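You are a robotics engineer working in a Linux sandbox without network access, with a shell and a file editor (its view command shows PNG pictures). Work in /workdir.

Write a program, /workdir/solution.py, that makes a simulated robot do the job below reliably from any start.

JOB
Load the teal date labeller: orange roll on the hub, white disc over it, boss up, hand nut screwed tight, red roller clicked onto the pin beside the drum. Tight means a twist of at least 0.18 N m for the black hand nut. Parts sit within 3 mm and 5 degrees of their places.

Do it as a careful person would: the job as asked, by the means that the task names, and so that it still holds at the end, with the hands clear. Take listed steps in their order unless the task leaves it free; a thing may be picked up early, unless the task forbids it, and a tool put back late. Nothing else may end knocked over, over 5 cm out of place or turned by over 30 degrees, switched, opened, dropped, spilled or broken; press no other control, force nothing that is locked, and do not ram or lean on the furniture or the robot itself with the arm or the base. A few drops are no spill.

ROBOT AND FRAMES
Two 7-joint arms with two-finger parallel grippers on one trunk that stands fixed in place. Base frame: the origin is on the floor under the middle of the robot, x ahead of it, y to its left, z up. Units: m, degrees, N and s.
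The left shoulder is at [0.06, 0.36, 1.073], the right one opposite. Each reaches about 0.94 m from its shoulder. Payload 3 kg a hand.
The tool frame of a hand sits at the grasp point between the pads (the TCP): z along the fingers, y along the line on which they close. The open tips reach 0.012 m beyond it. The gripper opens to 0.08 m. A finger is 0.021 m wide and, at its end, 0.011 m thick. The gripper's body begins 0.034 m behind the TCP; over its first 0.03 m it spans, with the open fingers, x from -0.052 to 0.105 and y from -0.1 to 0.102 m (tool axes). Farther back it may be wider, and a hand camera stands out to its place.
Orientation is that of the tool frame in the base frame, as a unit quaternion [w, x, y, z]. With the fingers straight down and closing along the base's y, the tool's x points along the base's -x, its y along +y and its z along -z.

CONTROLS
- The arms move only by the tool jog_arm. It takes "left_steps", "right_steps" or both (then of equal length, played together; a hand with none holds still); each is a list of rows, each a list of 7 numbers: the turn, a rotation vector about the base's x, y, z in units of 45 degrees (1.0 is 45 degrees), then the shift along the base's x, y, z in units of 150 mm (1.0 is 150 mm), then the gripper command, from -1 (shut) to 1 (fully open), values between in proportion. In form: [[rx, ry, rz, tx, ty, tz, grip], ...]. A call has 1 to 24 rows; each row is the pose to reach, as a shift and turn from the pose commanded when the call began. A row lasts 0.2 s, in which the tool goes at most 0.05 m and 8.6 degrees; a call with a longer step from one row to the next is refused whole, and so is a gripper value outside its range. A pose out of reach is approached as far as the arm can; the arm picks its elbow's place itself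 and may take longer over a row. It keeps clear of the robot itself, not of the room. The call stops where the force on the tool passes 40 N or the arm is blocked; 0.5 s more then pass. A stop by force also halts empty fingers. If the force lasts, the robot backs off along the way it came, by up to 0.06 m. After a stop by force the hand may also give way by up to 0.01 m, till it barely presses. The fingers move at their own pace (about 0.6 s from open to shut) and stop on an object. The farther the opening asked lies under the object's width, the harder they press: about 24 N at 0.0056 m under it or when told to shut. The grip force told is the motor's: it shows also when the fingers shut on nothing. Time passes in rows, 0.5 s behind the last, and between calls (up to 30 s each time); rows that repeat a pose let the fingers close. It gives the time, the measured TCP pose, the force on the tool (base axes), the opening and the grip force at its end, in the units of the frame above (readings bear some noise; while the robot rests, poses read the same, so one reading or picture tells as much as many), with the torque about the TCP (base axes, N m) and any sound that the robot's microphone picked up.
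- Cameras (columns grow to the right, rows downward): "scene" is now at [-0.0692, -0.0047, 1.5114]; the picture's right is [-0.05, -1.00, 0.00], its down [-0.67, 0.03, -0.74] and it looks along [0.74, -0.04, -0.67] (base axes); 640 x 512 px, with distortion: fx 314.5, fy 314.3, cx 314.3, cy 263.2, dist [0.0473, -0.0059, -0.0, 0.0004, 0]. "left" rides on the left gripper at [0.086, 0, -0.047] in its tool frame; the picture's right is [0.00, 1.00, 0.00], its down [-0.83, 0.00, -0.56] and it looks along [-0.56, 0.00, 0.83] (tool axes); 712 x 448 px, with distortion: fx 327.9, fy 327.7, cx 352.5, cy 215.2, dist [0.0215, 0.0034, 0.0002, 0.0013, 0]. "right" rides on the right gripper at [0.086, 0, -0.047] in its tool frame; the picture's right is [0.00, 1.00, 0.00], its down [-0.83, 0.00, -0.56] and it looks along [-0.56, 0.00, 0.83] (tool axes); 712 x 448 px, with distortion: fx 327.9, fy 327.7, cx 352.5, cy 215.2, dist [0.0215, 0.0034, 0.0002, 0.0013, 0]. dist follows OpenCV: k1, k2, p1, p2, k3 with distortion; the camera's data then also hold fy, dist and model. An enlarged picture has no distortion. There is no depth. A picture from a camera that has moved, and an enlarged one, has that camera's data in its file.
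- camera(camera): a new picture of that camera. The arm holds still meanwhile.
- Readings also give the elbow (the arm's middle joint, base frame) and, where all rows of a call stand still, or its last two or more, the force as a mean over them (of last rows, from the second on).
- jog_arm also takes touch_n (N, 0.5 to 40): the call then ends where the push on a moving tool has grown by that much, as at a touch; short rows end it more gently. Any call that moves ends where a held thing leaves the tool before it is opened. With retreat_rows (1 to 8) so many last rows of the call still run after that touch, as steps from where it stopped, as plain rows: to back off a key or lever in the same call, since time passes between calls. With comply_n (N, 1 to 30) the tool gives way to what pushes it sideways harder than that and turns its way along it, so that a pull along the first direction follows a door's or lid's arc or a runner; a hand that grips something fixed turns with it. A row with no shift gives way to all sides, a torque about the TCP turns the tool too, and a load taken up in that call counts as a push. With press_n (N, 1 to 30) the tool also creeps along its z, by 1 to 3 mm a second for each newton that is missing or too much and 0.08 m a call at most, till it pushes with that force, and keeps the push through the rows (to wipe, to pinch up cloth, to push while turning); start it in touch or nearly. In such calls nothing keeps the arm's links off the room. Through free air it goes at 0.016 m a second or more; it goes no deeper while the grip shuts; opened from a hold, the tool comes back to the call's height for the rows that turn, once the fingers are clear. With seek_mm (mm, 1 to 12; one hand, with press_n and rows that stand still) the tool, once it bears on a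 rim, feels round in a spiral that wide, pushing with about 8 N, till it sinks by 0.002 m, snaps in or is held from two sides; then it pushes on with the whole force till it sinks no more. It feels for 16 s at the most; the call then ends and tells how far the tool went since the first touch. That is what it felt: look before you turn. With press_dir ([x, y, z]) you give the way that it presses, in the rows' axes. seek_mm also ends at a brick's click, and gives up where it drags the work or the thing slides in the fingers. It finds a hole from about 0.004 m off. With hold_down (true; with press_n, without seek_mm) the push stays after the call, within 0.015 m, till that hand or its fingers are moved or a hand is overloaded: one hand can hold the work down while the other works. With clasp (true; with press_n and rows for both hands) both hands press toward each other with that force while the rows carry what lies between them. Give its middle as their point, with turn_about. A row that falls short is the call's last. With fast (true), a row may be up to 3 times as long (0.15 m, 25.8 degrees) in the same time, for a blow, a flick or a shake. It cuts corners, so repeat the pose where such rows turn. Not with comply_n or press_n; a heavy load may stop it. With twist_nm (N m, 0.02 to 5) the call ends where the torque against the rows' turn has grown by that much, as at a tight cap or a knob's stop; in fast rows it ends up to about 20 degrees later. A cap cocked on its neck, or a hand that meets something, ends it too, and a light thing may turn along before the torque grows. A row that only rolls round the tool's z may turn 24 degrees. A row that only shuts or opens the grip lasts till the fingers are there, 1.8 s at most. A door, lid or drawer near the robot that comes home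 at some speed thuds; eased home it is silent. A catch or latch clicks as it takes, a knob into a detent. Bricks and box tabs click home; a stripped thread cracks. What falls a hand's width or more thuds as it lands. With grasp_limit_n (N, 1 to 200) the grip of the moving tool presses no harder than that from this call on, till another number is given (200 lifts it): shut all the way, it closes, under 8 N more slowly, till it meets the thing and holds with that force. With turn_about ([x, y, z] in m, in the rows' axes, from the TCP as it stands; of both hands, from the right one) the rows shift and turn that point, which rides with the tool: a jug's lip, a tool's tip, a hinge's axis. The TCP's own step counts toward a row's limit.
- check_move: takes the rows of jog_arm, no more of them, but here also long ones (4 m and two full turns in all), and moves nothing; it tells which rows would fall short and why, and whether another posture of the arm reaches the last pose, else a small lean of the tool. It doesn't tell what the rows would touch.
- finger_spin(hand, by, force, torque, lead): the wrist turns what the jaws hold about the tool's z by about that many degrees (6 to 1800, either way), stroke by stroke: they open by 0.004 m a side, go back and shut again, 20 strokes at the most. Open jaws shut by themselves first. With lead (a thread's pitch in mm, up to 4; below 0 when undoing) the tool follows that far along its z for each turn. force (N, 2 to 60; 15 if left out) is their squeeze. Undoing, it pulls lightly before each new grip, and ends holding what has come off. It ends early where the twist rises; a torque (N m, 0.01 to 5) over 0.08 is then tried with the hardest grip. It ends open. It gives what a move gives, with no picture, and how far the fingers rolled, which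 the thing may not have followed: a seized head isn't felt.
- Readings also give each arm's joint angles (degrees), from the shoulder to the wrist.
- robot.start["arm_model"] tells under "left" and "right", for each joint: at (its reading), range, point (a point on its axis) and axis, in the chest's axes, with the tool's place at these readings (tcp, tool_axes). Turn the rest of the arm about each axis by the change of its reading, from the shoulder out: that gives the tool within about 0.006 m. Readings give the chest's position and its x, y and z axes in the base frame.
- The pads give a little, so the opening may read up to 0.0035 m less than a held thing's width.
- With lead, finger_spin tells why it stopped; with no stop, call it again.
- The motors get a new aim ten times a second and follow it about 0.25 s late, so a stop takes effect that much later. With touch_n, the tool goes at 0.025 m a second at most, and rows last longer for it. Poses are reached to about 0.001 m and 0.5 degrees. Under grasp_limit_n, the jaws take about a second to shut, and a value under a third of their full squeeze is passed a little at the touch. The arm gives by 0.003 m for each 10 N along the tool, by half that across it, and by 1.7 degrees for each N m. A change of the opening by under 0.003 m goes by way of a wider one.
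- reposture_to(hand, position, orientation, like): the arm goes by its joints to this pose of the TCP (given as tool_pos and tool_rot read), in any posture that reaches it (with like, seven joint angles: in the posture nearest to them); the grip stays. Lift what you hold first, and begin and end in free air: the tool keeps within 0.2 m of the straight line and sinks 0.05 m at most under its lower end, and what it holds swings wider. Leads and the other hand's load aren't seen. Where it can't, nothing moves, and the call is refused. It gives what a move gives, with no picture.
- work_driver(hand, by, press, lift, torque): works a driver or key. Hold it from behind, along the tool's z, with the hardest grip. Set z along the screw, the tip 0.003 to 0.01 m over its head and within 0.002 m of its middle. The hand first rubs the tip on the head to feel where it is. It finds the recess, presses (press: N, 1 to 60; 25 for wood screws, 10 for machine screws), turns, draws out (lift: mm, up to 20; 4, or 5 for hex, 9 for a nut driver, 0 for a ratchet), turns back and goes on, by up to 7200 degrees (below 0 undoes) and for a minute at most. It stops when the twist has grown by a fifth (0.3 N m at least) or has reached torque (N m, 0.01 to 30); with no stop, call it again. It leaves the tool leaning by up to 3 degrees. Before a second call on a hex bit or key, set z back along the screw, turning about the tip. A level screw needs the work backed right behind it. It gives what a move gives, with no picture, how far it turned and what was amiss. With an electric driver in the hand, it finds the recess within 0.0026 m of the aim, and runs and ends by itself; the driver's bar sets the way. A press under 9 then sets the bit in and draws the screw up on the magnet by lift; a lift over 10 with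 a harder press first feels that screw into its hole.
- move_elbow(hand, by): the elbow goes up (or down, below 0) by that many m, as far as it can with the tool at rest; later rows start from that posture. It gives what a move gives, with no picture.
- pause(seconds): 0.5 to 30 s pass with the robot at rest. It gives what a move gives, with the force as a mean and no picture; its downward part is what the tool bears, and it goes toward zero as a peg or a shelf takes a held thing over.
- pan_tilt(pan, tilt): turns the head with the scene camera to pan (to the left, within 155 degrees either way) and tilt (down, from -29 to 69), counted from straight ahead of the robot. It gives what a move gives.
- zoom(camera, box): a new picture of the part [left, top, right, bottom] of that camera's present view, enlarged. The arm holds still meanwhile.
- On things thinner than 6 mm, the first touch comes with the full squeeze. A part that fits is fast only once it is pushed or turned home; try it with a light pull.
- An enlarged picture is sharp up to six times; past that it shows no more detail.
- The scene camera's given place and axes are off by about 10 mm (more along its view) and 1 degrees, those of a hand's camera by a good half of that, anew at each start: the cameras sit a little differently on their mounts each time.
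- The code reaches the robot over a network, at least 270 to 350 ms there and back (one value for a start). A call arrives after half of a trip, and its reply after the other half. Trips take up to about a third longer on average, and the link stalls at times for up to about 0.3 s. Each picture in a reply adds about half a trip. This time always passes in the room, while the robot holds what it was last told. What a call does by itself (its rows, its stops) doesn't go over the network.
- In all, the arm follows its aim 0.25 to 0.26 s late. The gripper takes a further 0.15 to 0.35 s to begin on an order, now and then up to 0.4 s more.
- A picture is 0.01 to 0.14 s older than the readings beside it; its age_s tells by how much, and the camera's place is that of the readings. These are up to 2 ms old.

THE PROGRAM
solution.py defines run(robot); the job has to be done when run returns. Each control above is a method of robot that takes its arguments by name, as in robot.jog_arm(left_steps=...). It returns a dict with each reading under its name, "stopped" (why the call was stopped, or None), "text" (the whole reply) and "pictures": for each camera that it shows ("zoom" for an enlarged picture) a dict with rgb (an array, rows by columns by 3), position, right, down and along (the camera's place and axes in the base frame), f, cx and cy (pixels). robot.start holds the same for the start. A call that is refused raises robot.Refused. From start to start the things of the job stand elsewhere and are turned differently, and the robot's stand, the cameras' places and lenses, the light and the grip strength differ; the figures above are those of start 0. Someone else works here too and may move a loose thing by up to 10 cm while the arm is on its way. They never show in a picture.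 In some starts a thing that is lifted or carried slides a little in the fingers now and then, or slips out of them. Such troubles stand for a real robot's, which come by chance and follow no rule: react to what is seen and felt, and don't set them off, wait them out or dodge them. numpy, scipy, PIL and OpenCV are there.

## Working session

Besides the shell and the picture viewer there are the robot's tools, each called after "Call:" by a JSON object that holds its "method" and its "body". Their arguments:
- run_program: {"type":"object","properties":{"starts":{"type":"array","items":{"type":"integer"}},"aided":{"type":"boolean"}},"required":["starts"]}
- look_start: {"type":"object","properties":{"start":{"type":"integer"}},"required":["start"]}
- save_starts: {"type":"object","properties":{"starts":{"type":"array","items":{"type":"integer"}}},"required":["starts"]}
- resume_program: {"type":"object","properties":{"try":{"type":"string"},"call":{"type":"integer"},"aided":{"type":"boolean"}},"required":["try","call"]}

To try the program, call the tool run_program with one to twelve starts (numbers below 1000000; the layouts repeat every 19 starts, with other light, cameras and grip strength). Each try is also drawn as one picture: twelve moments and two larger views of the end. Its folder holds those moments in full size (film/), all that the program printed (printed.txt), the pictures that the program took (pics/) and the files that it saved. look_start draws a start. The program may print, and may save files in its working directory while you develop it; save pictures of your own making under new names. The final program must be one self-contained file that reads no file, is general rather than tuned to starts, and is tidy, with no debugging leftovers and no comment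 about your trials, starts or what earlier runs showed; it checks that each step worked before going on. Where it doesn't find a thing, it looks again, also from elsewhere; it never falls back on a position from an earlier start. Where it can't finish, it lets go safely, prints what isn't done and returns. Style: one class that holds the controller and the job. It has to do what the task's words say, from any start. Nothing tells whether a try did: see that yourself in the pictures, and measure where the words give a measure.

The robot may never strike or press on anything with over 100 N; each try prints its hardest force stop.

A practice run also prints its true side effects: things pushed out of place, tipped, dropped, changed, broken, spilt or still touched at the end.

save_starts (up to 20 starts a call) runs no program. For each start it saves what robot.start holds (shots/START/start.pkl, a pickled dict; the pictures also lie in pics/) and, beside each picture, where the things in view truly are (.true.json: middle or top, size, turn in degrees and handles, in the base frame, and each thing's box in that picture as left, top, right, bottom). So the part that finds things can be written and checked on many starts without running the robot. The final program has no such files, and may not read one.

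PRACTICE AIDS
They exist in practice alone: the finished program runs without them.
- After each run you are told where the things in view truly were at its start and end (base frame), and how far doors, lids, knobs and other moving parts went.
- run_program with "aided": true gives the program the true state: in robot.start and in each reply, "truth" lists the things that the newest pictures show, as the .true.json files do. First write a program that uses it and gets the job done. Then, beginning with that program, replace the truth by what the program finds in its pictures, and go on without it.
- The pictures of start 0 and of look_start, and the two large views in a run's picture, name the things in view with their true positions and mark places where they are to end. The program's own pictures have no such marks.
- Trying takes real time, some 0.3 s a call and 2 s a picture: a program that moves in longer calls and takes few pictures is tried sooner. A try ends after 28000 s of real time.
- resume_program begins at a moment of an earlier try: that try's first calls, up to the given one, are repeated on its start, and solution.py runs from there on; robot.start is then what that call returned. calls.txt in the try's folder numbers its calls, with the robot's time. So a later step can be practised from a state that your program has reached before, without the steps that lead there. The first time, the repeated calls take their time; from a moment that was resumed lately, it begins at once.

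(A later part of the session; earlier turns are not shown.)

```bash
cd /workdir; sed -n 1,450p src/main.py
```

```text
"""Load the date labeller: label roll, guide disc, hand nut, ink roller.

Things are measured by fitting their outlines to the hand cameras' pictures.
Poses are 4 x 4 matrices in the base frame; lengths are in m, angles in degrees.
"""
import itertools
from types import SimpleNamespace as Record

import cv2
import numpy as np
from numpy.linalg import inv, norm
from scipy.spatial import ConvexHull
from scipy.spatial.transform import Rotation


def posed(origin, rotation):
    pose = np.eye(4)
    pose[:3, :3], pose[:3, 3] = rotation.as_matrix(), origin
    return pose


def frame(x=0.0, y=0.0, z=0.0, rx=0.0, ry=0.0, rz=0.0):
    """The pose with that origin and that rotation vector."""
    return posed((x, y, z), Rotation.from_rotvec([rx, ry, rz], degrees=True))


def apply(pose, points):
    return np.asarray(points) @ pose[:3, :3].T + pose[:3, 3]


def turn(start, end):
    """The rotation vector that takes one pose's axes to the other's."""
    return Rotation.from_matrix(end[:3, :3] @ start[:3, :3].T).as_rotvec(degrees=True)


def slant(pose, upright=np.eye(4)):
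    """The angle between the z axes of two poses."""
    return np.degrees(np.arccos(np.clip(pose[:3, 2] @ upright[:3, 2], -1, 1)))


def heading(tool):
    """The turn of a hand about the vertical; 0 where its fingers close along the base's y."""
    return np.degrees(np.arctan2(-tool[0, 1], tool[1, 1]))


def pointing(pose):
    """The direction toward which a pose's z axis tilts."""
    return np.degrees(np.arctan2(pose[1, 2], pose[0, 2]))


def raised(pose, lift):
    return frame(z=lift) @ pose


def swung(pose, angle):
    """The pose turned about the vertical through its origin."""
    return frame(*pose[:3, 3], rz=angle) @ frame(*-pose[:3, 3]) @ pose


def grid(*axes):
    return np.stack(np.meshgrid(*axes), -1).reshape(-1, len(axes)).astype(float)


def skin(low, high, step=0.006):
    """Points all over the faces of a box."""
    points = grid(*(np.linspace(a, b, int(np.ceil((b - a) / step)) + 1) for a, b in zip(low, high)))
    return points[(np.isclose(points, low) | np.isclose(points, high)).any(1)]


def lathe(profile, x=0.0, y=0.0, sides=48):
    """Points on a turned body, from its (radius, height) pairs in mm."""
    angle = np.arange(sides) * 2 * np.pi / sides
    return np.vstack([np.c_[x + r * np.cos(angle), y + r * np.sin(angle), np.full(sides, z)]
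                      for r, z in profile]) / 1000


def peg(radius, foot, top, edge):
    """The profile of a cylinder whose top edge is rounded."""
    return [(radius, foot)] + [(radius - edge + edge * np.cos(a), top - edge + edge * np.sin(a))
                               for a in np.linspace(0, np.pi / 2, 4)]


def solid(points, contrast=None):
    """A convex piece. Its outline is measured where it has a colour contrast."""
    planes = np.unique(ConvexHull(points).equations.round(6), axis=0)
    return Record(points=points, contrast=contrast, planes=planes, facing=0)


def ring(radius, height, facing, contrast):
    """A circular edge on a face that looks up (1) or down (-1)."""
    return Record(points=lathe([(radius, height)]), contrast=contrast, planes=None, facing=facing)


# Weights on red, green and blue that rise from a thing's surroundings to the thing.
TEAL = np.array([-1.0, 0.7, 0.3])
ORANGE = np.array([1.0, 0.0, -1.0])
RED = np.array([1.0, -0.5, -0.5])
BLUE = np.array([-0.5, -0.5, 1.0])
DARK = np.full(3, -1 / 3)
POST = 0.2 * DARK - TEAL
ANY = np.zeros(3)  # white on white: any change of colour counts

PLATE_PROFILE = [(0, 2.05), (3, 3.3)] + peg(4.2, 6.25, 23.85, 4.2)
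MODELS = {
    'labeller': [
        solid(np.vstack([lathe(PLATE_PROFILE, x, y, 16) for x, y in grid([-90.5, 90.5], [-50.55, 50.55])]), TEAL),
        solid(lathe(peg(12.4, 24, 46, 2.8), -45, 0), POST),
        solid(lathe([(4.03, 46), (4.03, 71.5), (3.08, 74)], -45, 0, 24), POST),
        solid(lathe(peg(14.15, 24, 45.2, 2), 60, 4), POST),
        solid(lathe(peg(4, 24, 48.4, 3.1), 20, -36, 24), POST),
        solid(lathe(peg(3, 24, 44.4, 3), 36, 22, 24), POST),
        solid(grid([63, 93], [-39.5, -36.5], [24, 49]) / 1000)],
    'crate': [solid(grid([-0.2, 0.2], [-0.15, 0.15], [0, 0.17]))],
    'crate walls': [solid(grid([-0.189, 0.189], [-0.15, 0.15], [0, 0.17]), BLUE)],
    'roll': [solid(lathe([(28, 0), (28, 2)])), solid(lathe([(28, 2), (28, 22)]), ORANGE),
             ring(14.2, 22, 1, DARK), ring(14.2, 0, -1, DARK)],
    'disc': [solid(lathe([(31, 0), (31, 4)]), ANY), solid(lathe([(13, 4), (13, 16)])),
             ring(31, 4, 1, ANY), ring(13, 16, 1, ANY), ring(4.3, 16, 1, DARK),
             ring(31, 0, -1, ANY), ring(4.3, 0, -1, DARK)],
    'nut': [solid(lathe([(16, 5.2), (16, 17)], sides=8), DARK), solid(lathe([(8, 0), (8, 5.2)]), DARK),
            ring(4.25, 17, 1, DARK), ring(4.25, 0, -1, DARK)],
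    'roller': [solid(lathe([(9, 0), (9, 22)]), RED + 0.15 * DARK), solid(lathe([(9.4, 22), (9.4, 25.6)]), RED),
               solid(lathe(peg(6.9, 25.6, 40, 2)), RED), ring(9.4, 22, 1, RED)],
}
POINTS = {name: np.vstack([piece.points for piece in pieces]) for name, pieces in MODELS.items()}
BOUNDS = {name: (points.min(0), points.max(0)) for name, points in POINTS.items()}
# width: where the fingers hold it; grasp: height of the grasp point over its foot; topples: tilt at which it falls;
# seat: where its foot ends in the labeller's frame; tip: height of the post that it goes over;
# spot: colour, radius and height of the patch by which it stands out.
PARTS = {
    'roll': Record(width=0.056, height=0.022, grasp=0.020, topples=55, seat=(-0.045, 0, 0.024), tip=0.074,
                   spot=(ORANGE, 0.025, 0.015)),
    'disc': Record(width=0.026, height=0.016, grasp=0.018, topples=60, seat=(-0.045, 0, 0.046), tip=0.074,
                   spot=(DARK, 0.004, 0.016)),
    'nut': Record(width=0.032, height=0.017, grasp=0.015, topples=55, seat=(-0.045, 0, 0.062), tip=0.074,
                  spot=(DARK, 0.016, 0.010)),
    'roller': Record(width=0.014, height=0.040, grasp=0.039, topples=18, seat=(0.036, 0.022, 0.024), tip=0.0444,
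                     spot=(RED, 0.010, 0.025)),
}
PLATE = 0.024  # height of the labeller's plate
THREAD_RUN = 0.008  # how far the nut is screwed down from where it first rests on the stud
THREAD_PITCH = 0.00125
TIGHT = 0.18  # N m

SHOULDERS = {'left': np.array([0.06, 0.36, 1.073]), 'right': np.array([0.06, -0.36, 1.073])}
DOWN = frame(ry=180)
PARKED = {'left': frame(0.35, 0.56, 1.2) @ DOWN, 'right': frame(0.40, -0.37, 1.2) @ DOWN}
TIPS = 0.012  # how far the fingers reach beyond the grasp point
WRIST = (0, 0, -0.207)  # where the tool's axis passes the wrist's joints
FINGER = skin((-0.0105, 0, -0.034), (0.0105, 0.011, TIPS), 0.005)
FINGER[:, 1] *= np.interp(FINGER[:, 2], (-0.034, TIPS), (2.5, 1))  # it thickens toward its root
HAND_BODY = np.vstack([
    skin((-0.032, -0.102, -0.05), (0.032, 0.102, -0.034)),
    skin((-0.033, -0.103, -0.15), (0.033, 0.103, -0.058), 0.01),
    [(np.interp(abs(y), (0.018, 0.103), (-0.052, -0.033)), y, z)  # the bulge on the far side
     for y, z in grid(np.linspace(-0.1, 0.1, 26), np.linspace(-0.1, -0.044, 8))],
    skin((0.024, -0.007, -0.10), (0.09, 0.007, -0.062), 0.008),  # the camera's stalk
    apply(frame(0.086, 0, -0.047, ry=-34), skin((-0.013, -0.013, -0.024), (0.013, 0.013, 0.001))),  # the camera
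    lathe([(47 if z > -165 else 55, z) for z in range(-260, -99, 16)], sides=24)])  # the wrist
SLACK = 0.021  # by how much the fingers stand wider than a part that they come down on
TWISTS = {'left': np.arange(-140, 101, 5), 'right': np.arange(-100, 141, 5)}  # headings off the arm's direction
LEANS = (0, 7, -7, 14, 21, 28, -21, -35, -48)  # outward; any more, and the hand meets the table
LEAST_SPARE = 0.003  # reach kept in hand: a fully stretched elbow may tip over to the wrong side
STRAIGHT_ELBOW = 27  # the elbow's reading at full stretch
BENCH = 0.85  # the usual height of a work bench: a first guess, measured in the survey
OVERVIEW = 0.22  # height over the table at which a hand clears everything
LOW_THINGS = 0.02  # height of what else may lie on the table
CARRY = 0.03  # height over the table at which parts are carried
LOOK = 0.05  # how far over its goal a hand stops to look
HOVER = 0.014  # how far over the tip of its post a part is brought at first
SURE = 0.6  # share of an outline that must lie on edges for the thing to count as seen
FAINT = 0.45  # the share that will do for a thing that is known to be there
TRIES = 10
CELL = 0.002
GROUND = np.dstack(np.meshgrid(np.arange(0.2, 1.1, CELL), np.arange(-0.6, 0.6, CELL), [0.0]))  # the map's cells


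class LabellerJob:
    """Controls the robot and does the job."""

    def __init__(self, robot):
        self.robot = robot
        self.tools, self.gaps, self.joints = {}, {}, {}  # each arm's tool pose, finger opening and joint angles
        self.note(robot.start)
        self.opening = {hand: 0.08 for hand in SHOULDERS}  # as last ordered
        self.mounts = {hand: [] for hand in SHOULDERS}  # each picture's given camera pose, in the tool's frame
        self.corrections = {hand: np.eye(4) for hand in SHOULDERS}  # the true camera in the given one's frame
        self.table = BENCH
        self.poses = {}  # the things whose places are known, but for the one that is held
        self.fitted = []  # the parts that are on the labeller
        self.load = None  # the held part: its name, the hand, its width there and its pose in the tool's frame
        self.upset = {}  # the parts that may lie any way up, and where each left the fingers
        self.tried = []  # the poses in which a hand has gone for a part, or that it has failed to reach
        self.bare = np.zeros(GROUND.shape[:2], np.uint8)  # the cells in which the table has been seen bare

    # ------------------------------------------------------------------ the job

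    def run(self):
        steps = [('survey the table', self.survey),
                 ('put the roll on the hub', lambda: self.mount('roll')),
                 ('put the disc over the roll', lambda: self.mount('disc')),
                 ('put the nut on the stud', lambda: self.mount('nut')),
                 ('screw the nut tight', self.tighten),
                 ('click the roller onto its pin', lambda: self.mount('roller'))]
        while steps and self.attempt(*steps[0]):
            steps.pop(0)
        self.attempt('clear the hands', self.withdraw)
        print('Not done: ' + '; '.join(title for title, _ in steps) if steps else 'The labeller is loaded.')

    def attempt(self, title, step):
        """Try a step until it has worked; tell whether it has."""
        for _ in range(TRIES):
            try:
                step()
                print(f'Done: {title}.')
                return True
            except (RuntimeError, ValueError, self.robot.Refused) as trouble:
                print(f'Trying to {title}: {trouble}.')
        return False

    def survey(self):
        """Measure the labeller, the table's height, both hand cameras' mounts and the crate."""
        self.poses.clear()
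        self.withdraw()
        scene = self.find_from_head()
        guess = self.footprint(scene, TEAL, PLATE)
        hands = sorted(SHOULDERS, key=lambda hand: norm(guess[:3, 3] - SHOULDERS[hand]))
        views = self.view_labeller(hands[0], guess)
        self.calibrate(views, table_play=0.02)
        self.map_crate(scene, guess, views)
        self.feel_table_height(hands[0])
        self.calibrate(views, table_play=0)
        self.calibrate(self.view_labeller(hands[1], self.poses['labeller']), table_play=0)

    def mount(self, name):
        """Bring a part to its post and see that it sits there.

        A part that cannot be taken there in one go is first set down in a handier way.
        """
        for _ in range(6):
            if self.load:
                self.set_down()
            self.search(name)
            if name == 'roller' or not self.seated(name, self.poses[name]):
                plan = self.plan(name)
                self.pick(name, plan)
                if not plan.direct:
                    continue
                self.insert()
            self.fitted.append(name)
            return
        raise RuntimeError(f'the {name} cannot be got hold of in the right way')

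    def withdraw(self):
        """Put down what is held and take both hands away."""
        if self.load:
            self.set_down()
        for hand in SHOULDERS:
            self.park(hand)

    # ------------------------------------------------------------------ handling parts

    def seat(self, name, loose=False):
        """Where a part belongs; loose: where it first comes to rest, which for the nut is on top of the thread."""
        return self.poses['labeller'] @ frame(*PARTS[name].seat) @ frame(z=THREAD_RUN * (loose and name == 'nut'))

    def entry(self, name):
        """How far over its resting place a part's foot is level with the tip of its post."""
        return self.table + PARTS[name].tip - self.seat(name, loose=True)[2, 3]

    def seated(self, name, pose, within=0.003):
        """Whether a part at this pose is down on its post."""
        offset = pose[:3, 3] - self.seat(name, loose=True)[:3, 3]
        return norm(offset[:2]) < within and offset[2] < 0.0022 and slant(pose) < 6

    def pick(self, name, plan):
        """Take a part as planned, and lift it."""
        hand, pose = plan.hand, self.poses[name]
        goal = self.reach_for(name, plan)
        if abs(self.set_gap(hand, 0) - plan.width) > 0.005:
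            self.release(hand)
            raise RuntimeError(f'the fingers missed the {name}')
        grip = self.squared(inv(self.tools[hand]) @ self.poses.pop(name))
        self.load = Record(name=name, hand=hand, width=plan.width, grip=grip)
        lift = CARRY + apply(pose, POINTS[name])[:, 2].min() - self.table
        self.move(hand, raised(goal, 0.003))
        if not self.move(hand, raised(goal, lift), step=0.012, touch_n=10):
            self.let_go()
            raise RuntimeError(f'the {name} does not come up')

    def reach_for(self, name, plan):
        """Bring the open fingers down round a part, looking on the way; gives the hand's pose there."""
        hand, expected = plan.hand, self.poses[name]
        self.tried.append(plan.tool)
        self.travel(hand, raised(plan.tool, LOOK), gap=plan.width + SLACK)
        pose, share = self.place_part(self.look(hand), name, expected, 0.012)
        if share < (FAINT if name in self.upset else SURE):
            self.rise(hand)
            raise RuntimeError(f'the {name} is no longer where it was')
        goal = frame(*pose[:3, 3] - expected[:3, 3]) @ plan.tool
        self.settle(hand, raised(goal, 0.018), within=0.0015)
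        touched = not self.move(hand, goal, touch_n=4)
        if touched and self.tools[hand][2, 3] > goal[2, 3] + 0.004:
            self.rise(hand)
            raise RuntimeError(f'the hand met something beside the {name}')
        closer, share = self.place_part(self.look(hand), name, pose, 0.006)
        self.poses[name] = closer if share > SURE else pose
        goal = frame(*self.poses[name][:3, 3] - expected[:3, 3]) @ plan.tool
        if touched:
            goal[2, 3] = self.tools[hand][2, 3] + 0.0005
        self.settle(hand, goal)
        return goal

    def insert(self):
        """Carry the held part over its post, push it on, and let go once it is down."""
        name, hand = self.load.name, self.load.hand
        part = PARTS[name]
        for _ in range(4):
            clicked = self.push_on(name, hand, self.hover(name, hand))
            self.look_past_load()
            pose = self.tools[hand] @ self.load.grip
            if self.seated(name, pose, 0.008) and (name != 'roller' or clicked or self.holds_fast(hand)):
                break
            print(f'The {name} has not gone home; lifting it again.')
            if not self.move(hand, raised(self.tools[hand], self.table + part.tip + 0.012 - pose[2, 3]), touch_n=8):
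                break
        else:
            raise RuntimeError(f'the {name} does not go onto its post')
        self.let_go()
        view = self.look(hand)
        self.follow_labeller(view)
        pose = self.track(view, name, pose, 0.003)
        if pose is None or not self.seated(name, pose):
            raise RuntimeError(f'the {name} has not stayed in its place')
        self.poses[name] = pose

    def push_on(self, name, hand, goal):
        """Lower the held part and press it home, feeling for the hole if it stays on the post's tip.

        Tells whether it clicked.
        """
        heard = self.jog(hand, self.between(self.tools[hand], goal, 0.003), touch_n=4)['text']
        rows = 6 + int(np.clip((self.tools[hand][2, 3] - goal[2, 3]) / 0.002, 0, 18))
        heard += self.jog(hand, [self.tools[hand]] * rows, press_n=10, press_dir=[0, 0, -1], comply_n=2)['text']
        if self.tools[hand][2, 3] - goal[2, 3] > self.entry(name) - 0.0015:
            heard += self.jog(hand, [self.tools[hand]] * 2, press_n=10, press_dir=[0, 0, -1], seek_mm=3)['text']
        return 'snap' in heard

    def hover(self, name, hand):
        """Come down to just over the post, measuring it and the held part; gives the hand's pose at the seat."""
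        for _ in range(4):
            stance = self.stance_at_seat(name, hand, self.load.grip)
            if stance is None:
                break
            goal = stance.tool
            self.travel(hand, raised(goal, self.entry(name) + HOVER))
            self.settle(hand, raised(goal, self.entry(name) + HOVER), within=0.003)
            for nearer in (0.007, 0.002, None):
                planned = goal
                if not self.look_past_load():
                    self.search('labeller', hand)
                    break
                goal = self.aim(self.seat(name, loose=True), self.load.grip, heading(goal))
                if norm(goal[:3, 3] - planned[:3, 3]) > 0.004 or slant(goal, planned) > 4:
                    break
                if nearer is None:
                    return goal
                self.move(hand, raised(goal, self.entry(name) + nearer), touch_n=4)
        raise RuntimeError(f'the {name} cannot be lined up with its post')

    def holds_fast(self, hand):
        """Whether the held part resists a light pull."""
        home = self.tools[hand]
        held = not self.move(hand, raised(home, 0.004), step=0.0005, touch_n=1.5)
        self.move(hand, home, touch_n=6)
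        return held

    def set_down(self):
        """Put the held part on a bare piece of the table, as near to upright as the hand can."""
        hand, goal = self.load.hand, self.bare_spot()
        self.travel(hand, raised(goal, CARRY))
        if self.move(hand, raised(goal, -0.02), step=0.005, touch_n=3):
            self.bare[norm(GROUND[..., :2] - goal[:2, 3], axis=-1) < 0.05] = 0
            self.rise(hand)
            raise RuntimeError('there is no table under the hand')
        self.let_go()

    def let_go(self):
        """Open the fingers on the held part and lift the hand off it."""
        load, self.load = self.load, None
        self.poses[load.name] = self.tools[load.hand] @ load.grip
        self.upset[load.name] = self.poses[load.name][:3, 3]
        self.release(load.hand)

    def release(self, hand):
        self.set_gap(hand, min(self.gaps[hand] + 0.012, 0.08))
        self.rise(hand)

    def tighten(self):
        """Screw the nut down stroke by stroke until the twist is there, and see that it is down on the disc."""
        gap = PARTS['nut'].width + 0.012
        hand, grip, first, last = self.sweep(gap)
        self.travel(hand, raised(self.aim(self.seat('nut'), grip, first), LOOK), gap=gap)
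        if not self.follow_labeller(self.look(hand)):
            self.search('labeller')
            raise RuntimeError('the labeller is no longer where it was')
        start = raised(self.aim(self.seat('nut'), grip, first), 0.001)
        self.settle(hand, raised(start, 0.026))
        if not self.move(hand, start, touch_n=5):
            self.rise(hand)
            raise RuntimeError('the fingers met something beside the nut')
        twists = []
        for _ in range(int((THREAD_RUN / THREAD_PITCH + 2) * 360 / (first - last))):
            twists += self.stroke(hand, start, last, gap)
            if self.is_tight(twists):
                break
        self.rise(hand)
        view = self.look(hand)
        self.follow_labeller(view)
        pose = self.track(view, 'nut', self.seat('nut'), 0.003, height_play=0.004)
        if pose is None or pose[2, 3] > self.seat('nut')[2, 3] + 0.002:
            raise RuntimeError('the nut is not down on the disc')
        self.poses['nut'] = pose
        if not self.is_tight(twists):
            raise RuntimeError('the fingers slip before the twist is reached')

    def stroke(self, hand, start, last, gap):
        """Turn the nut clockwise up to the last heading: briskly while it runs free, then in small steps.

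        Gives the twist felt after each of those steps.
        """
        self.move(hand, start, spin=22)
        self.settle(hand, start)
        if abs(self.set_gap(hand, 0) - PARTS['nut'].width) > 0.004:
            self.release(hand)
            raise RuntimeError('the nut is not between the fingers')
        here, twists = self.tools[hand], []
        angle = heading(here) - last
        if not self.move(hand, raised(swung(here, -angle), -THREAD_PITCH * angle / 360), spin=12, twist_nm=0.1):
            for _ in range(int((heading(self.tools[hand]) - last) / 4)):
                twists.append(self.jog(hand, [swung(self.tools[hand], -4)])[hand + '_wrist_torque'][2])
                if self.is_tight(twists):
                    break
        self.set_gap(hand, gap)
        return twists

    @staticmethod
    def is_tight(twists):
        """Whether the latest twists exceed the one asked for, by a margin that covers their noise."""
        return any(sum(twists[-count:]) / count > TIGHT + margin for count, margin in ((3, 0.07), (12, 0.025)))
```

```bash
cd /workdir; sed -n 450,880p src/main.py
```

```text
        return any(sum(twists[-count:]) / count > TIGHT + margin for count, margin in ((3, 0.07), (12, 0.025)))

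    def feel_table_height(self, hand):
        """Touch the tip of the stud with a fingertip: the pictures leave the height a little open."""
        tip = PARTS['nut'].tip
        for _ in range(3):
            stud = self.poses['labeller'] @ frame(*PARTS['nut'].seat[:2], tip)
            stance = self.stance(hand, self.aims(hand, stud, frame(y=0.0055, z=TIPS) @ DOWN), 0, 0.02, margin=-0.002)
            if stance is None:
                return
            self.travel(hand, raised(stance.tool, 0.02), gap=0)
            self.settle(hand, raised(stance.tool, 0.008))
            touched = not self.move(hand, raised(stance.tool, -0.006), step=0.001, touch_n=2)
            height = self.tools[hand][2, 3] - TIPS - tip
            self.rise(hand)
            self.set_gap(hand, 0.08)
            if touched and self.follow_labeller(self.look(hand)):
                self.table = height
                return
            self.search('labeller', hand)

    # ------------------------------------------------------------------ planning

    def plain_grip(self, name, lean=0):
        """An upright part's pose in the frame of a hand that holds it with that lean."""
        return inv(frame(z=PARTS[name].grasp - TIPS + self.dip(lean)) @ self.leaning(0, lean))

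    @staticmethod
    def laid(name, place, yaw, tilt):
        """The pose of a part that rests on a place, tilted toward that direction."""
        pose = frame(rz=yaw) @ frame(ry=tilt)
        points = apply(pose, POINTS[name])
        low, high = points.min(0), points.max(0)
        return frame(*np.subtract(place, [*(low + high)[:2] / 2, low[2]])) @ pose

    @staticmethod
    def squared(grip):
        """How a part lies in the hand once the closing fingers have centred it and set it square to them."""
        if abs(grip[1, 2]) > 0.7:  # held by its ends
            return grip
        grip = frame(0, 0, 0, *np.cross([0, 1, 0], grip[:3, 2]) * np.degrees(grip[1, 2])) @ grip
        return frame(y=-grip[1, 3]) @ grip

    @staticmethod
    def upright_lean(grip):
        """The lean of the hand at which a part in this grip is most nearly upright."""
        return np.degrees(np.arctan2(-grip[0, 2], -grip[2, 2])) if abs(grip[1, 2]) < 0.7 else 0.0

    def resting_tilt(self, name, grip, lean):
        """The tilt at which a part comes to rest when a hand with that lean sets it down."""
        tilt = slant(self.leaning(0, lean) @ grip)
        return 0 if tilt < PARTS[name].topples else 90 if tilt < 108 else 180

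    @staticmethod
    def leaning(yaw, lean):
        """The axes of a hand with that heading whose fingers lean outward by that angle."""
        return frame(rz=yaw) @ DOWN @ frame(ry=-lean)

    @staticmethod
    def dip(lean):
        """How far under the grasp point the lowest corner of a leaning finger is."""
        return TIPS * np.cos(np.radians(lean)) + 0.0105 * abs(np.sin(np.radians(lean)))

    @staticmethod
    def aim(place, grip, yaw):
        """The pose of a hand with that heading that has its part upright at the place."""
        return frame(*place[:3, 3], rz=yaw - heading(inv(grip))) @ inv(grip)

    @staticmethod
    def bearing(hand, point):
        """The direction from the hand's shoulder to a point."""
        x, y = (point - SHOULDERS[hand])[:2]
        return np.degrees(np.arctan2(y, x))

    @staticmethod
    def nearest_hand(point):
        return min(SHOULDERS, key=lambda hand: norm(point - SHOULDERS[hand]))

    def headings(self, hand, point):
        """The headings that a hand can take at a point."""
        yaws = self.bearing(hand, point) + TWISTS[hand]
        return yaws[abs(yaws) < 170]

    def aims(self, hand, place, grip):
        """A hand's poses, at all its headings, in which its part is upright at the place."""
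        return [self.aim(place, grip, yaw) for yaw in self.headings(hand, place[:3, 3])]

    def grasps(self, name, pose, hand, lean, shift=0.0, by_ends=False):
        """A hand's poses in which it can close on a loose part with that lean, shifted inward by that much."""
        part, tools = PARTS[name], []
        lowest = max(apply(pose, POINTS[name])[:, 2].min(), self.table) + 0.0015 + self.dip(lean)
        for yaw in self.headings(hand, pose[:3, 3]):
            tool = self.leaning(yaw, lean)
            angle, lengthwise = slant(tool @ DOWN, pose), abs(tool[:3, 1] @ pose[:3, 2])
            if lengthwise > 0.995 if by_ends else lengthwise < 0.1 and angle < max(slant(pose), abs(lean)) + 10:
                height = part.height / 2 if by_ends else part.grasp - TIPS + self.dip(min(angle, 90))
                tool[:3, 3] = apply(pose, [0, 0, height]) - shift * frame(rz=yaw)[:3, 0]
                tools.append(raised(tool, max(lowest - tool[2, 3], 0)))
        return tools

    @staticmethod
    def spare_reach(hand, tool):
        """By how much the arm could still stretch at this pose."""
        wrist = apply(tool, WRIST) - SHOULDERS[hand]
        along = wrist @ tool[:3, 2]
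        return 0.719 - np.hypot(along, norm(wrist - along * tool[:3, 2]) - 0.088)

    def is_awkward(self, hand, tool):
        """Whether at this pose the wrist is nearly straight, or close to the other hand's parking place."""
        outward = frame(rz=self.bearing(hand, tool[:3, 3]))[:3, 0]
        return tool[:3, 2] @ outward > 0.5 or any(
            norm(apply(tool, WRIST)[:2] - PARKED[other][:2, 3]) < 0.24 for other in PARKED if other != hand)

    def drawn_in(self, hand, tool, extra=0.0):
        """The pose moved toward the shoulder until it is in easy reach, and by extra more."""
        outward = frame(rz=self.bearing(hand, tool[:3, 3]))[:3, 0]
        for back in np.arange(0, 0.5, 0.005):
            if self.spare_reach(hand, frame(*-back * outward) @ tool) > 0.008:
                break
        return frame(*-(back + extra) * outward) @ tool

    def distance(self, points, ignore=()):
        """How near these points come to any known thing, up to 0.04 m."""
        least = 0.04
        for name in self.poses.keys() - ignore:
            near, (low, high) = apply(inv(self.poses[name]), points), BOUNDS[name]
            for axis in (2, 0, 1):
                near = near[(near[:, axis] > low[axis] - least) & (near[:, axis] < high[axis] + least)]
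            for piece in MODELS[name] if len(near) else []:
                if piece.planes is not None:
                    least = min(least, (piece.planes[:, :3] @ near.T + piece.planes[:, 3:]).max(0).min())
        return least

    def clearance(self, tool, gap, ignore=(), load=None):
        """How near a hand at this pose comes to things and, with its body, to the table.

        The fingers are guided by sight and touch, so their room counts double.
        """
        body, finger = apply(tool, HAND_BODY), FINGER + [0, gap / 2, 0]
        unknown = 1 - self.sample(self.bare, (body[None, :, :2] - GROUND[0, 0, :2]) / CELL)[0]
        return min(self.distance(body, ignore), (body[:, 2] - LOW_THINGS * unknown).min() - self.table,
                   2 * self.distance(apply(tool, np.vstack([finger, finger * [1, -1, 1]])), ignore),
                   self.distance(apply(tool @ load.grip, POINTS[load.name]), ignore) if load else np.inf)

    def stance(self, hand, tools, gap, lift, ignore=(), margin=0.002):
        """The best of these poses for a hand that comes down from lift above: that pose and its cost, or None."""
        options = []
        for tool in tools:
            spare = min(self.spare_reach(hand, raised(tool, z)) for z in (0, lift))
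            if spare > LEAST_SPARE and not self.is_awkward(hand, tool):
                twist = heading(tool) - self.bearing(hand, tool[:3, 3])
                failures = sum(norm(tool[:2, 3] - old[:2, 3]) < 0.008 and norm(turn(old, tool)) < 15
                               for old in self.tried)
                options.append(Record(tool=tool, cost=abs(twist) / 150 + max(0.03 - spare, 0) / 0.03 + 2 * failures))
        best = None
        for option in sorted(options, key=lambda option: option.cost):
            if best and best.cost < option.cost:
                break
            room = self.clearance(option.tool, gap, ignore)
            if room > margin:
                way_down = [raised(option.tool, lift * share) for share in (0.2, 0.4, 0.7, 1)]
                room = min(room, *(self.clearance(tool, gap, ignore) for tool in way_down))
                option.cost += (max(0.014 - room, 0) / 0.007) ** 2
                if room > margin and (best is None or option.cost < best.cost):
                    best = option
        return best

    def stance_at_seat(self, name, hand, grip):
        """The best stance in which a hand can put a part on that it holds in this grip, or None."""
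        if slant(self.leaning(0, np.clip(self.upright_lean(grip), -18, 26)) @ grip) > 5:
            return None
        tools = self.aims(hand, self.seat(name, loose=True), grip)
        return self.stance(hand, tools, PARTS[name].width + 0.012, self.entry(name) + HOVER, [name])

    def plan(self, name):
        """The hand that takes a part, its pose and opening for that, and whether it can put the part on directly."""
        part, pose, best = PARTS[name], self.poses[name], Record(cost=np.inf)
        if name == 'disc' and slant(pose) > 70:
            raise RuntimeError('the disc lies with its boss down')
        ways = [*itertools.product((0, 0.005, -0.005), LEANS, [False]), *itertools.product([0], (0, 21, -21), [True])]
        for (shift, lean, by_ends), hand in itertools.product(ways, SHOULDERS):
            cost, width = abs(shift) / 0.005 + abs(lean) / 14 + 2 * by_ends, part.height if by_ends else part.width
            tools = self.grasps(name, pose, hand, lean, shift, by_ends) if cost < best.cost else []
            take = self.stance(hand, tools, width + SLACK, LOOK, [name])
            if take and cost + take.cost < best.cost:
                grip = self.squared(inv(take.tool) @ pose)
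                put, needed = self.stance_at_seat(name, hand, grip), self.upright_lean(grip)
                tilt_left = self.resting_tilt(name, grip, np.clip(needed, min(LEANS), max(LEANS)))
                cost += take.cost + (put.cost + (needed / 18) ** 2 if put else 5 + tilt_left / 12)
                if cost < best.cost:
                    best = Record(hand=hand, tool=take.tool, width=width, direct=bool(put), cost=cost)
        if best.cost == np.inf:
            raise RuntimeError(f'no hand can get at the {name}')
        return best

    def sweep(self, gap):
        """The hand and the grip for the nut, and the headings between which they can turn there freely."""
        seat = self.seat('nut')
        for lean in (0, 10, 20):
            grip, options = self.plain_grip('nut', lean), []
            for hand in SHOULDERS:
                tools = self.aims(hand, seat, grip)[::2]
                spare = [self.spare_reach(hand, raised(tool, 0.03)) for tool in tools]
                room = [min(self.clearance(raised(tool, z), gap, self.fitted) for z in (0, LOOK)) for tool in tools]
                for last, first in itertools.combinations(range(len(tools)), 2):
                    least_spare, least_room = min(spare[last:first + 1]), min(room[last:first + 1])
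                    if 3 <= first - last <= 15 and least_spare > LEAST_SPARE and least_room > 0.006:
                        yaws = heading(tools[first]), heading(tools[last])
                        merit = (first - last + min(least_spare, 0.06) / 0.01 + min(least_room, 0.014) / 0.002
                                 - abs(np.mean(yaws) - self.bearing(hand, seat[:3, 3])) / 50)
                        options.append((merit, hand, yaws))
            if options:
                _, hand, (first, last) = max(options)
                return hand, grip, first, last
        raise RuntimeError('no hand has room to turn the nut')

    def bare_spot(self):
        """The pose in which the hand sets its part down, if possible where it is easy to take again."""
        name, hand, grip = self.load.name, self.load.hand, self.load.grip
        room = cv2.distanceTransform(self.bare, cv2.DIST_L2, 3) * CELL
        places = GROUND[::12, ::12][room[::12, ::12] > 0.035] + [0, 0, self.table]
        places = [place for place in places[np.argsort(norm(places - self.tools[hand][:3, 3], axis=1))]
                  if self.distance(place + lathe([(r, 10) for r in range(4, 41, 6)])) > 0.003]
        utmost = np.clip(self.upright_lean(grip), min(LEANS), max(LEANS))
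        for choosy, lean, place in itertools.product((True, False), (utmost, 0), places):
            points = apply(self.leaning(0, lean) @ grip, POINTS[name])
            foot = frame(*points.mean(0)[:2], min(points[:, 2].min(), -self.dip(lean)))
            tools = self.aims(hand, frame(*place), inv(self.leaning(0, lean)) @ foot)
            tilt = self.resting_tilt(name, grip, lean)
            for choice in [tools[k:k + 3] for k in range(0, len(tools), 3)] if choosy and tilt else [tools]:
                stance = self.stance(hand, choice, self.load.width + SLACK, LOOK, margin=0.005)
                if stance is None:
                    continue
                if not choosy or self.is_handy(name, self.laid(name, place, pointing(stance.tool @ grip), tilt)):
                    return stance.tool
        raise RuntimeError(f'there is no free place for the {name}')

    def is_handy(self, name, pose):
        """Whether a part at this pose is easy to take for its post or, if it lies over, for righting it."""
        upright = slant(pose) < 45
        hands = [self.nearest_hand(self.seat(name)[:3, 3])] if upright else SHOULDERS
        takes = (self.stance(hand, self.grasps(name, pose, hand, lean), PARTS[name].width + SLACK, LOOK, [name], 0.005)
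                 for hand in hands for lean in ([0] if upright else (max(LEANS), min(LEANS))))
        return any(take and take.cost < (1 if upright else 2) for take in takes)

    # ------------------------------------------------------------------ moving

    def note(self, reply):
        for hand in SHOULDERS:
            rotation = Rotation.from_quat(np.roll(reply[hand + '_tool_rot'], -1))
            self.tools[hand] = posed(reply[hand + '_tool_pos'], rotation)
            self.gaps[hand], self.joints[hand] = reply[hand + '_finger_gap'], reply[hand + '_joint angles']

    @staticmethod
    def between(start, end, step, spin=7.5):
        """Poses along the straight way, with the wrist turning through headings it can take."""
        swing = heading(end) - heading(start)
        tilt = turn(frame(rz=swing) @ start, end)
        spin = spin if norm(tilt) + slant(start, DOWN) < 3 else 7.5
        count = int(np.ceil(max(norm(end[:3, 3] - start[:3, 3]) / step, (abs(swing) + norm(tilt)) / spin, 1)))
        poses = []
        for share in np.arange(1, count + 1) / count:
            pose = frame(rz=swing * (share - 1)) @ frame(0, 0, 0, *tilt * share) @ frame(rz=swing) @ start
            pose[:3, 3] = start[:3, 3] + share * (end[:3, 3] - start[:3, 3])
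            poses.append(pose)
        return poses

    def jog(self, hand, poses, **options):
        """One call of jog_arm through these poses. Raises if the held part is lost on the way."""
        here = self.tools[hand]
        rows = [[*turn(here, pose) / 45, *(pose[:3, 3] - here[:3, 3]) / 0.15, self.opening[hand] / 0.04 - 1]
                for pose in poses]
        reply = self.robot.jog_arm(**{hand + '_steps': np.array(rows).tolist()}, **options)
        self.note(reply)
        if self.load and self.load.hand == hand and self.gaps[hand] < self.load.width - 0.006:
            name = self.load.name
            self.let_go()
            del self.poses[name]
            raise RuntimeError(f'the {name} slipped out of the fingers')
        return reply

    def is_at(self, hand, goal, within=0.012, angle=6):
        return norm(self.tools[hand][:3, 3] - goal[:3, 3]) < within and norm(turn(self.tools[hand], goal)) < angle

    def move(self, hand, goal, step=0.04, spin=7.5, **options):
        """Go straight toward a pose, as far as the arm can; False if the hand was stopped on the way."""
        while True:
            poses = self.between(self.tools[hand], goal, step, spin)
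            if self.jog(hand, poses[:22], **options)['stopped']:
                return False
            if len(poses) <= 22 or not self.is_at(hand, poses[21]):
                return True

    def settle(self, hand, goal, within=0.001):
        """Go to a pose nearby and work off the play of the joints."""
        for _ in range(5):
            if self.is_at(hand, goal, within, 0.8):
                return
            if not self.move(hand, goal, step=0.012):
                raise RuntimeError('the hand was stopped')
        if not self.is_at(hand, goal, 0.003, 3):
            self.tried.append(goal)
            raise RuntimeError('the hand does not get to its place')

    def set_gap(self, hand, gap):
        """Open or shut the fingers; gives the opening that they reach."""
        self.opening[hand] = gap
        return self.jog(hand, [self.tools[hand]] * 2)[hand + '_finger_gap']

    def rise(self, hand):
        self.move(hand, raised(self.tools[hand], LOOK), step=0.015)

    def park(self, hand):
        if norm(self.tools[hand][:3, 3] - PARKED[hand][:3, 3]) > 0.02:
            self.follow_route(hand, PARKED[hand])

    def travel(self, hand, goal, gap=None):
        """Bring one hand to a pose in free air, the other one being out of the way."""
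        for other in SHOULDERS:
            if other != hand:
                self.park(other)
        if gap is not None and gap != self.opening[hand]:
            self.set_gap(hand, gap)
        if self.load and self.load.hand == hand:
            self.carry_low(hand, goal)
        self.follow_route(hand, goal)

    def carry_low(self, hand, goal):
        """Take the load toward a pose without lifting it, for as long as the way is free."""
        start = end = self.tools[hand]
        for pose in self.between(start, frame(*goal[:2, 3] - start[:2, 3]) @ start, 0.01):
            if self.spare_reach(hand, pose) < 0.008 or self.clearance(pose, self.gaps[hand], load=self.load) < 0.025:
                break
            end = pose
        if not self.is_at(hand, end) and not self.move(hand, end, step=0.02):
            raise RuntimeError('the hand was stopped on its way')

    def follow_route(self, hand, goal):
        """Go to a pose by a clear way, feeling along where that is narrow."""
        if self.joints[hand][3] < STRAIGHT_ELBOW:
            self.unwind(hand)
        load = self.load if self.load and self.load.hand == hand else None
        corners, room = self.route(hand, goal, load)
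        care = {'touch_n': 8} if room < 0.006 else {}
        for pose in corners:
            if not self.is_at(hand, pose, 0.004, 1.5) and not self.move(hand, pose, 0.02 if load else 0.04, **care):
                self.tried.append(goal)
                raise RuntimeError('the hand was stopped on its way')
            if not self.is_at(hand, pose):
                self.tried.append(goal)
                self.unwind(hand)
                raise RuntimeError('the arm cannot follow its way')

    def route(self, hand, goal, load):
        """The corners of the lowest way on which a hand and its load keep clear of everything, and the room left."""
        start, gap = self.tools[hand], self.gaps[hand]
        wanted = min(0.015 if load else 0.03, *(self.clearance(end, gap, load=load) - 0.001 for end in (start, goal)))
        least_spare = min(2 * LEAST_SPARE, *(self.spare_reach(hand, end) - 0.001 for end in (start, goal)))
        best, best_room = [], -np.inf
        for height, back in itertools.product((0.0, 0.125, 0.15, OVERVIEW), (0.0, 0.04, 0.08)):
            level = max(self.table + height, min(max(start[2, 3], goal[2, 3]), self.table + OVERVIEW))
            corners = [self.drawn_in(hand, raised(end, max(level - end[2, 3], 0)), back) for end in (start, goal)]
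            way = [pose for a, b in zip([start] + corners, corners + [goal]) for pose in self.between(a, b, 0.015)]
            if best_room < wanted and min(self.spare_reach(hand, pose) for pose in way) > least_spare:
                room = min(self.clearance(pose, gap, load=load) for pose in way)
                if room > best_room:
                    best, best_room = corners + [goal], room
        if best_room < min(wanted, 0.003):
            raise RuntimeError('there is no clear way for the hand')
        return best, best_room

    def unwind(self, hand):
        """Bring an arm back to its usual posture when a joint is at its end or the elbow has tipped past straight."""
        for _ in range(2):
            self.rise(hand)
        x, y, z = self.tools[hand][:3, 3]
        if z > self.table + 2 * LOOK:
            goal = self.drawn_in(hand, frame(x, y, self.table + OVERVIEW + LOOK) @ DOWN, 0.03)
            self.note(self.robot.reposture_to(hand=hand, position=goal[:3, 3].tolist(), orientation=[0, 0, 1, 0],
                                              like=self.robot.start[hand + '_joint angles']))

    # ------------------------------------------------------------------ looking

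    def look(self, camera):
        """A new picture of a camera's whole view, free of distortion.

        A hand's pose is taken from its camera's, which is steadier than the arm's readings.
        """
        rows, columns = self.robot.start['pictures'][camera]['rgb'].shape[:2]
        shot = self.robot.zoom(camera=camera, box=[0, 0, columns, rows])['pictures']['zoom']
        given = posed(shot['position'], Rotation.from_matrix(np.c_[shot['right'], shot['down'], shot['along']]))
        if camera == 'scene':
            return self.as_view(shot, given)
        self.mounts[camera].append(inv(self.tools[camera]) @ given)
        mount = np.mean(self.mounts[camera], axis=0)
        self.tools[camera] = given @ inv(posed(mount[:3, 3], Rotation.from_matrix(mount[:3, :3])))
        return self.as_view(shot, given @ self.corrections[camera], camera, self.gaps[camera], self.tools[camera])

    def look_from_above(self, hand, point, twist=0, lean=0, back=0.12, aside=0.0):
        """A view of a point on the table from a height at which the hand clears everything."""
        tool = (frame(*point[:2], self.table + OVERVIEW, rz=self.bearing(hand, point) + twist)
                @ frame(-back, -aside) @ self.leaning(0, lean))
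        self.travel(hand, self.drawn_in(hand, tool), gap=None if self.load else 0.08)
        return self.look(hand)

    def find_from_head(self):
        """A view of the head camera that shows the labeller."""
        pan, tilt = self.robot.start['head pan, tilt']
        for turn_by in (0, -25, 25, -50, 50):
            if turn_by:
                self.robot.pan_tilt(pan=pan + turn_by, tilt=tilt)
            view = self.look('scene')
            if self.footprint(view, TEAL, PLATE) is not None:
                return view
        raise RuntimeError('the labeller is not to be seen')

    def view_labeller(self, hand, guess):
        """Views of the labeller from all sides, each with the pose that it suggests."""
        views = []
        for twist, lean, back, aside in ((0, 0, 0.10, 0), (-70, 0, 0.02, 0.06), (0, 22, 0.19, 0.06),
                                         (70, 0, 0.02, -0.06), (0, -18, 0.03, -0.06)):
            view = self.look_from_above(hand, guess[:3, 3], twist, lean, back, aside)
            view.labeller = self.sight_labeller(view, (0.01, 0.01, 0.015, 1, 1, 5))
            if view.labeller is not None:
                guess = view.labeller
                views.append(view)
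        if len(views) < 3:
            raise RuntimeError(f'the {hand} camera does not see the labeller well')
        return views

    def calibrate(self, views, table_play):
```

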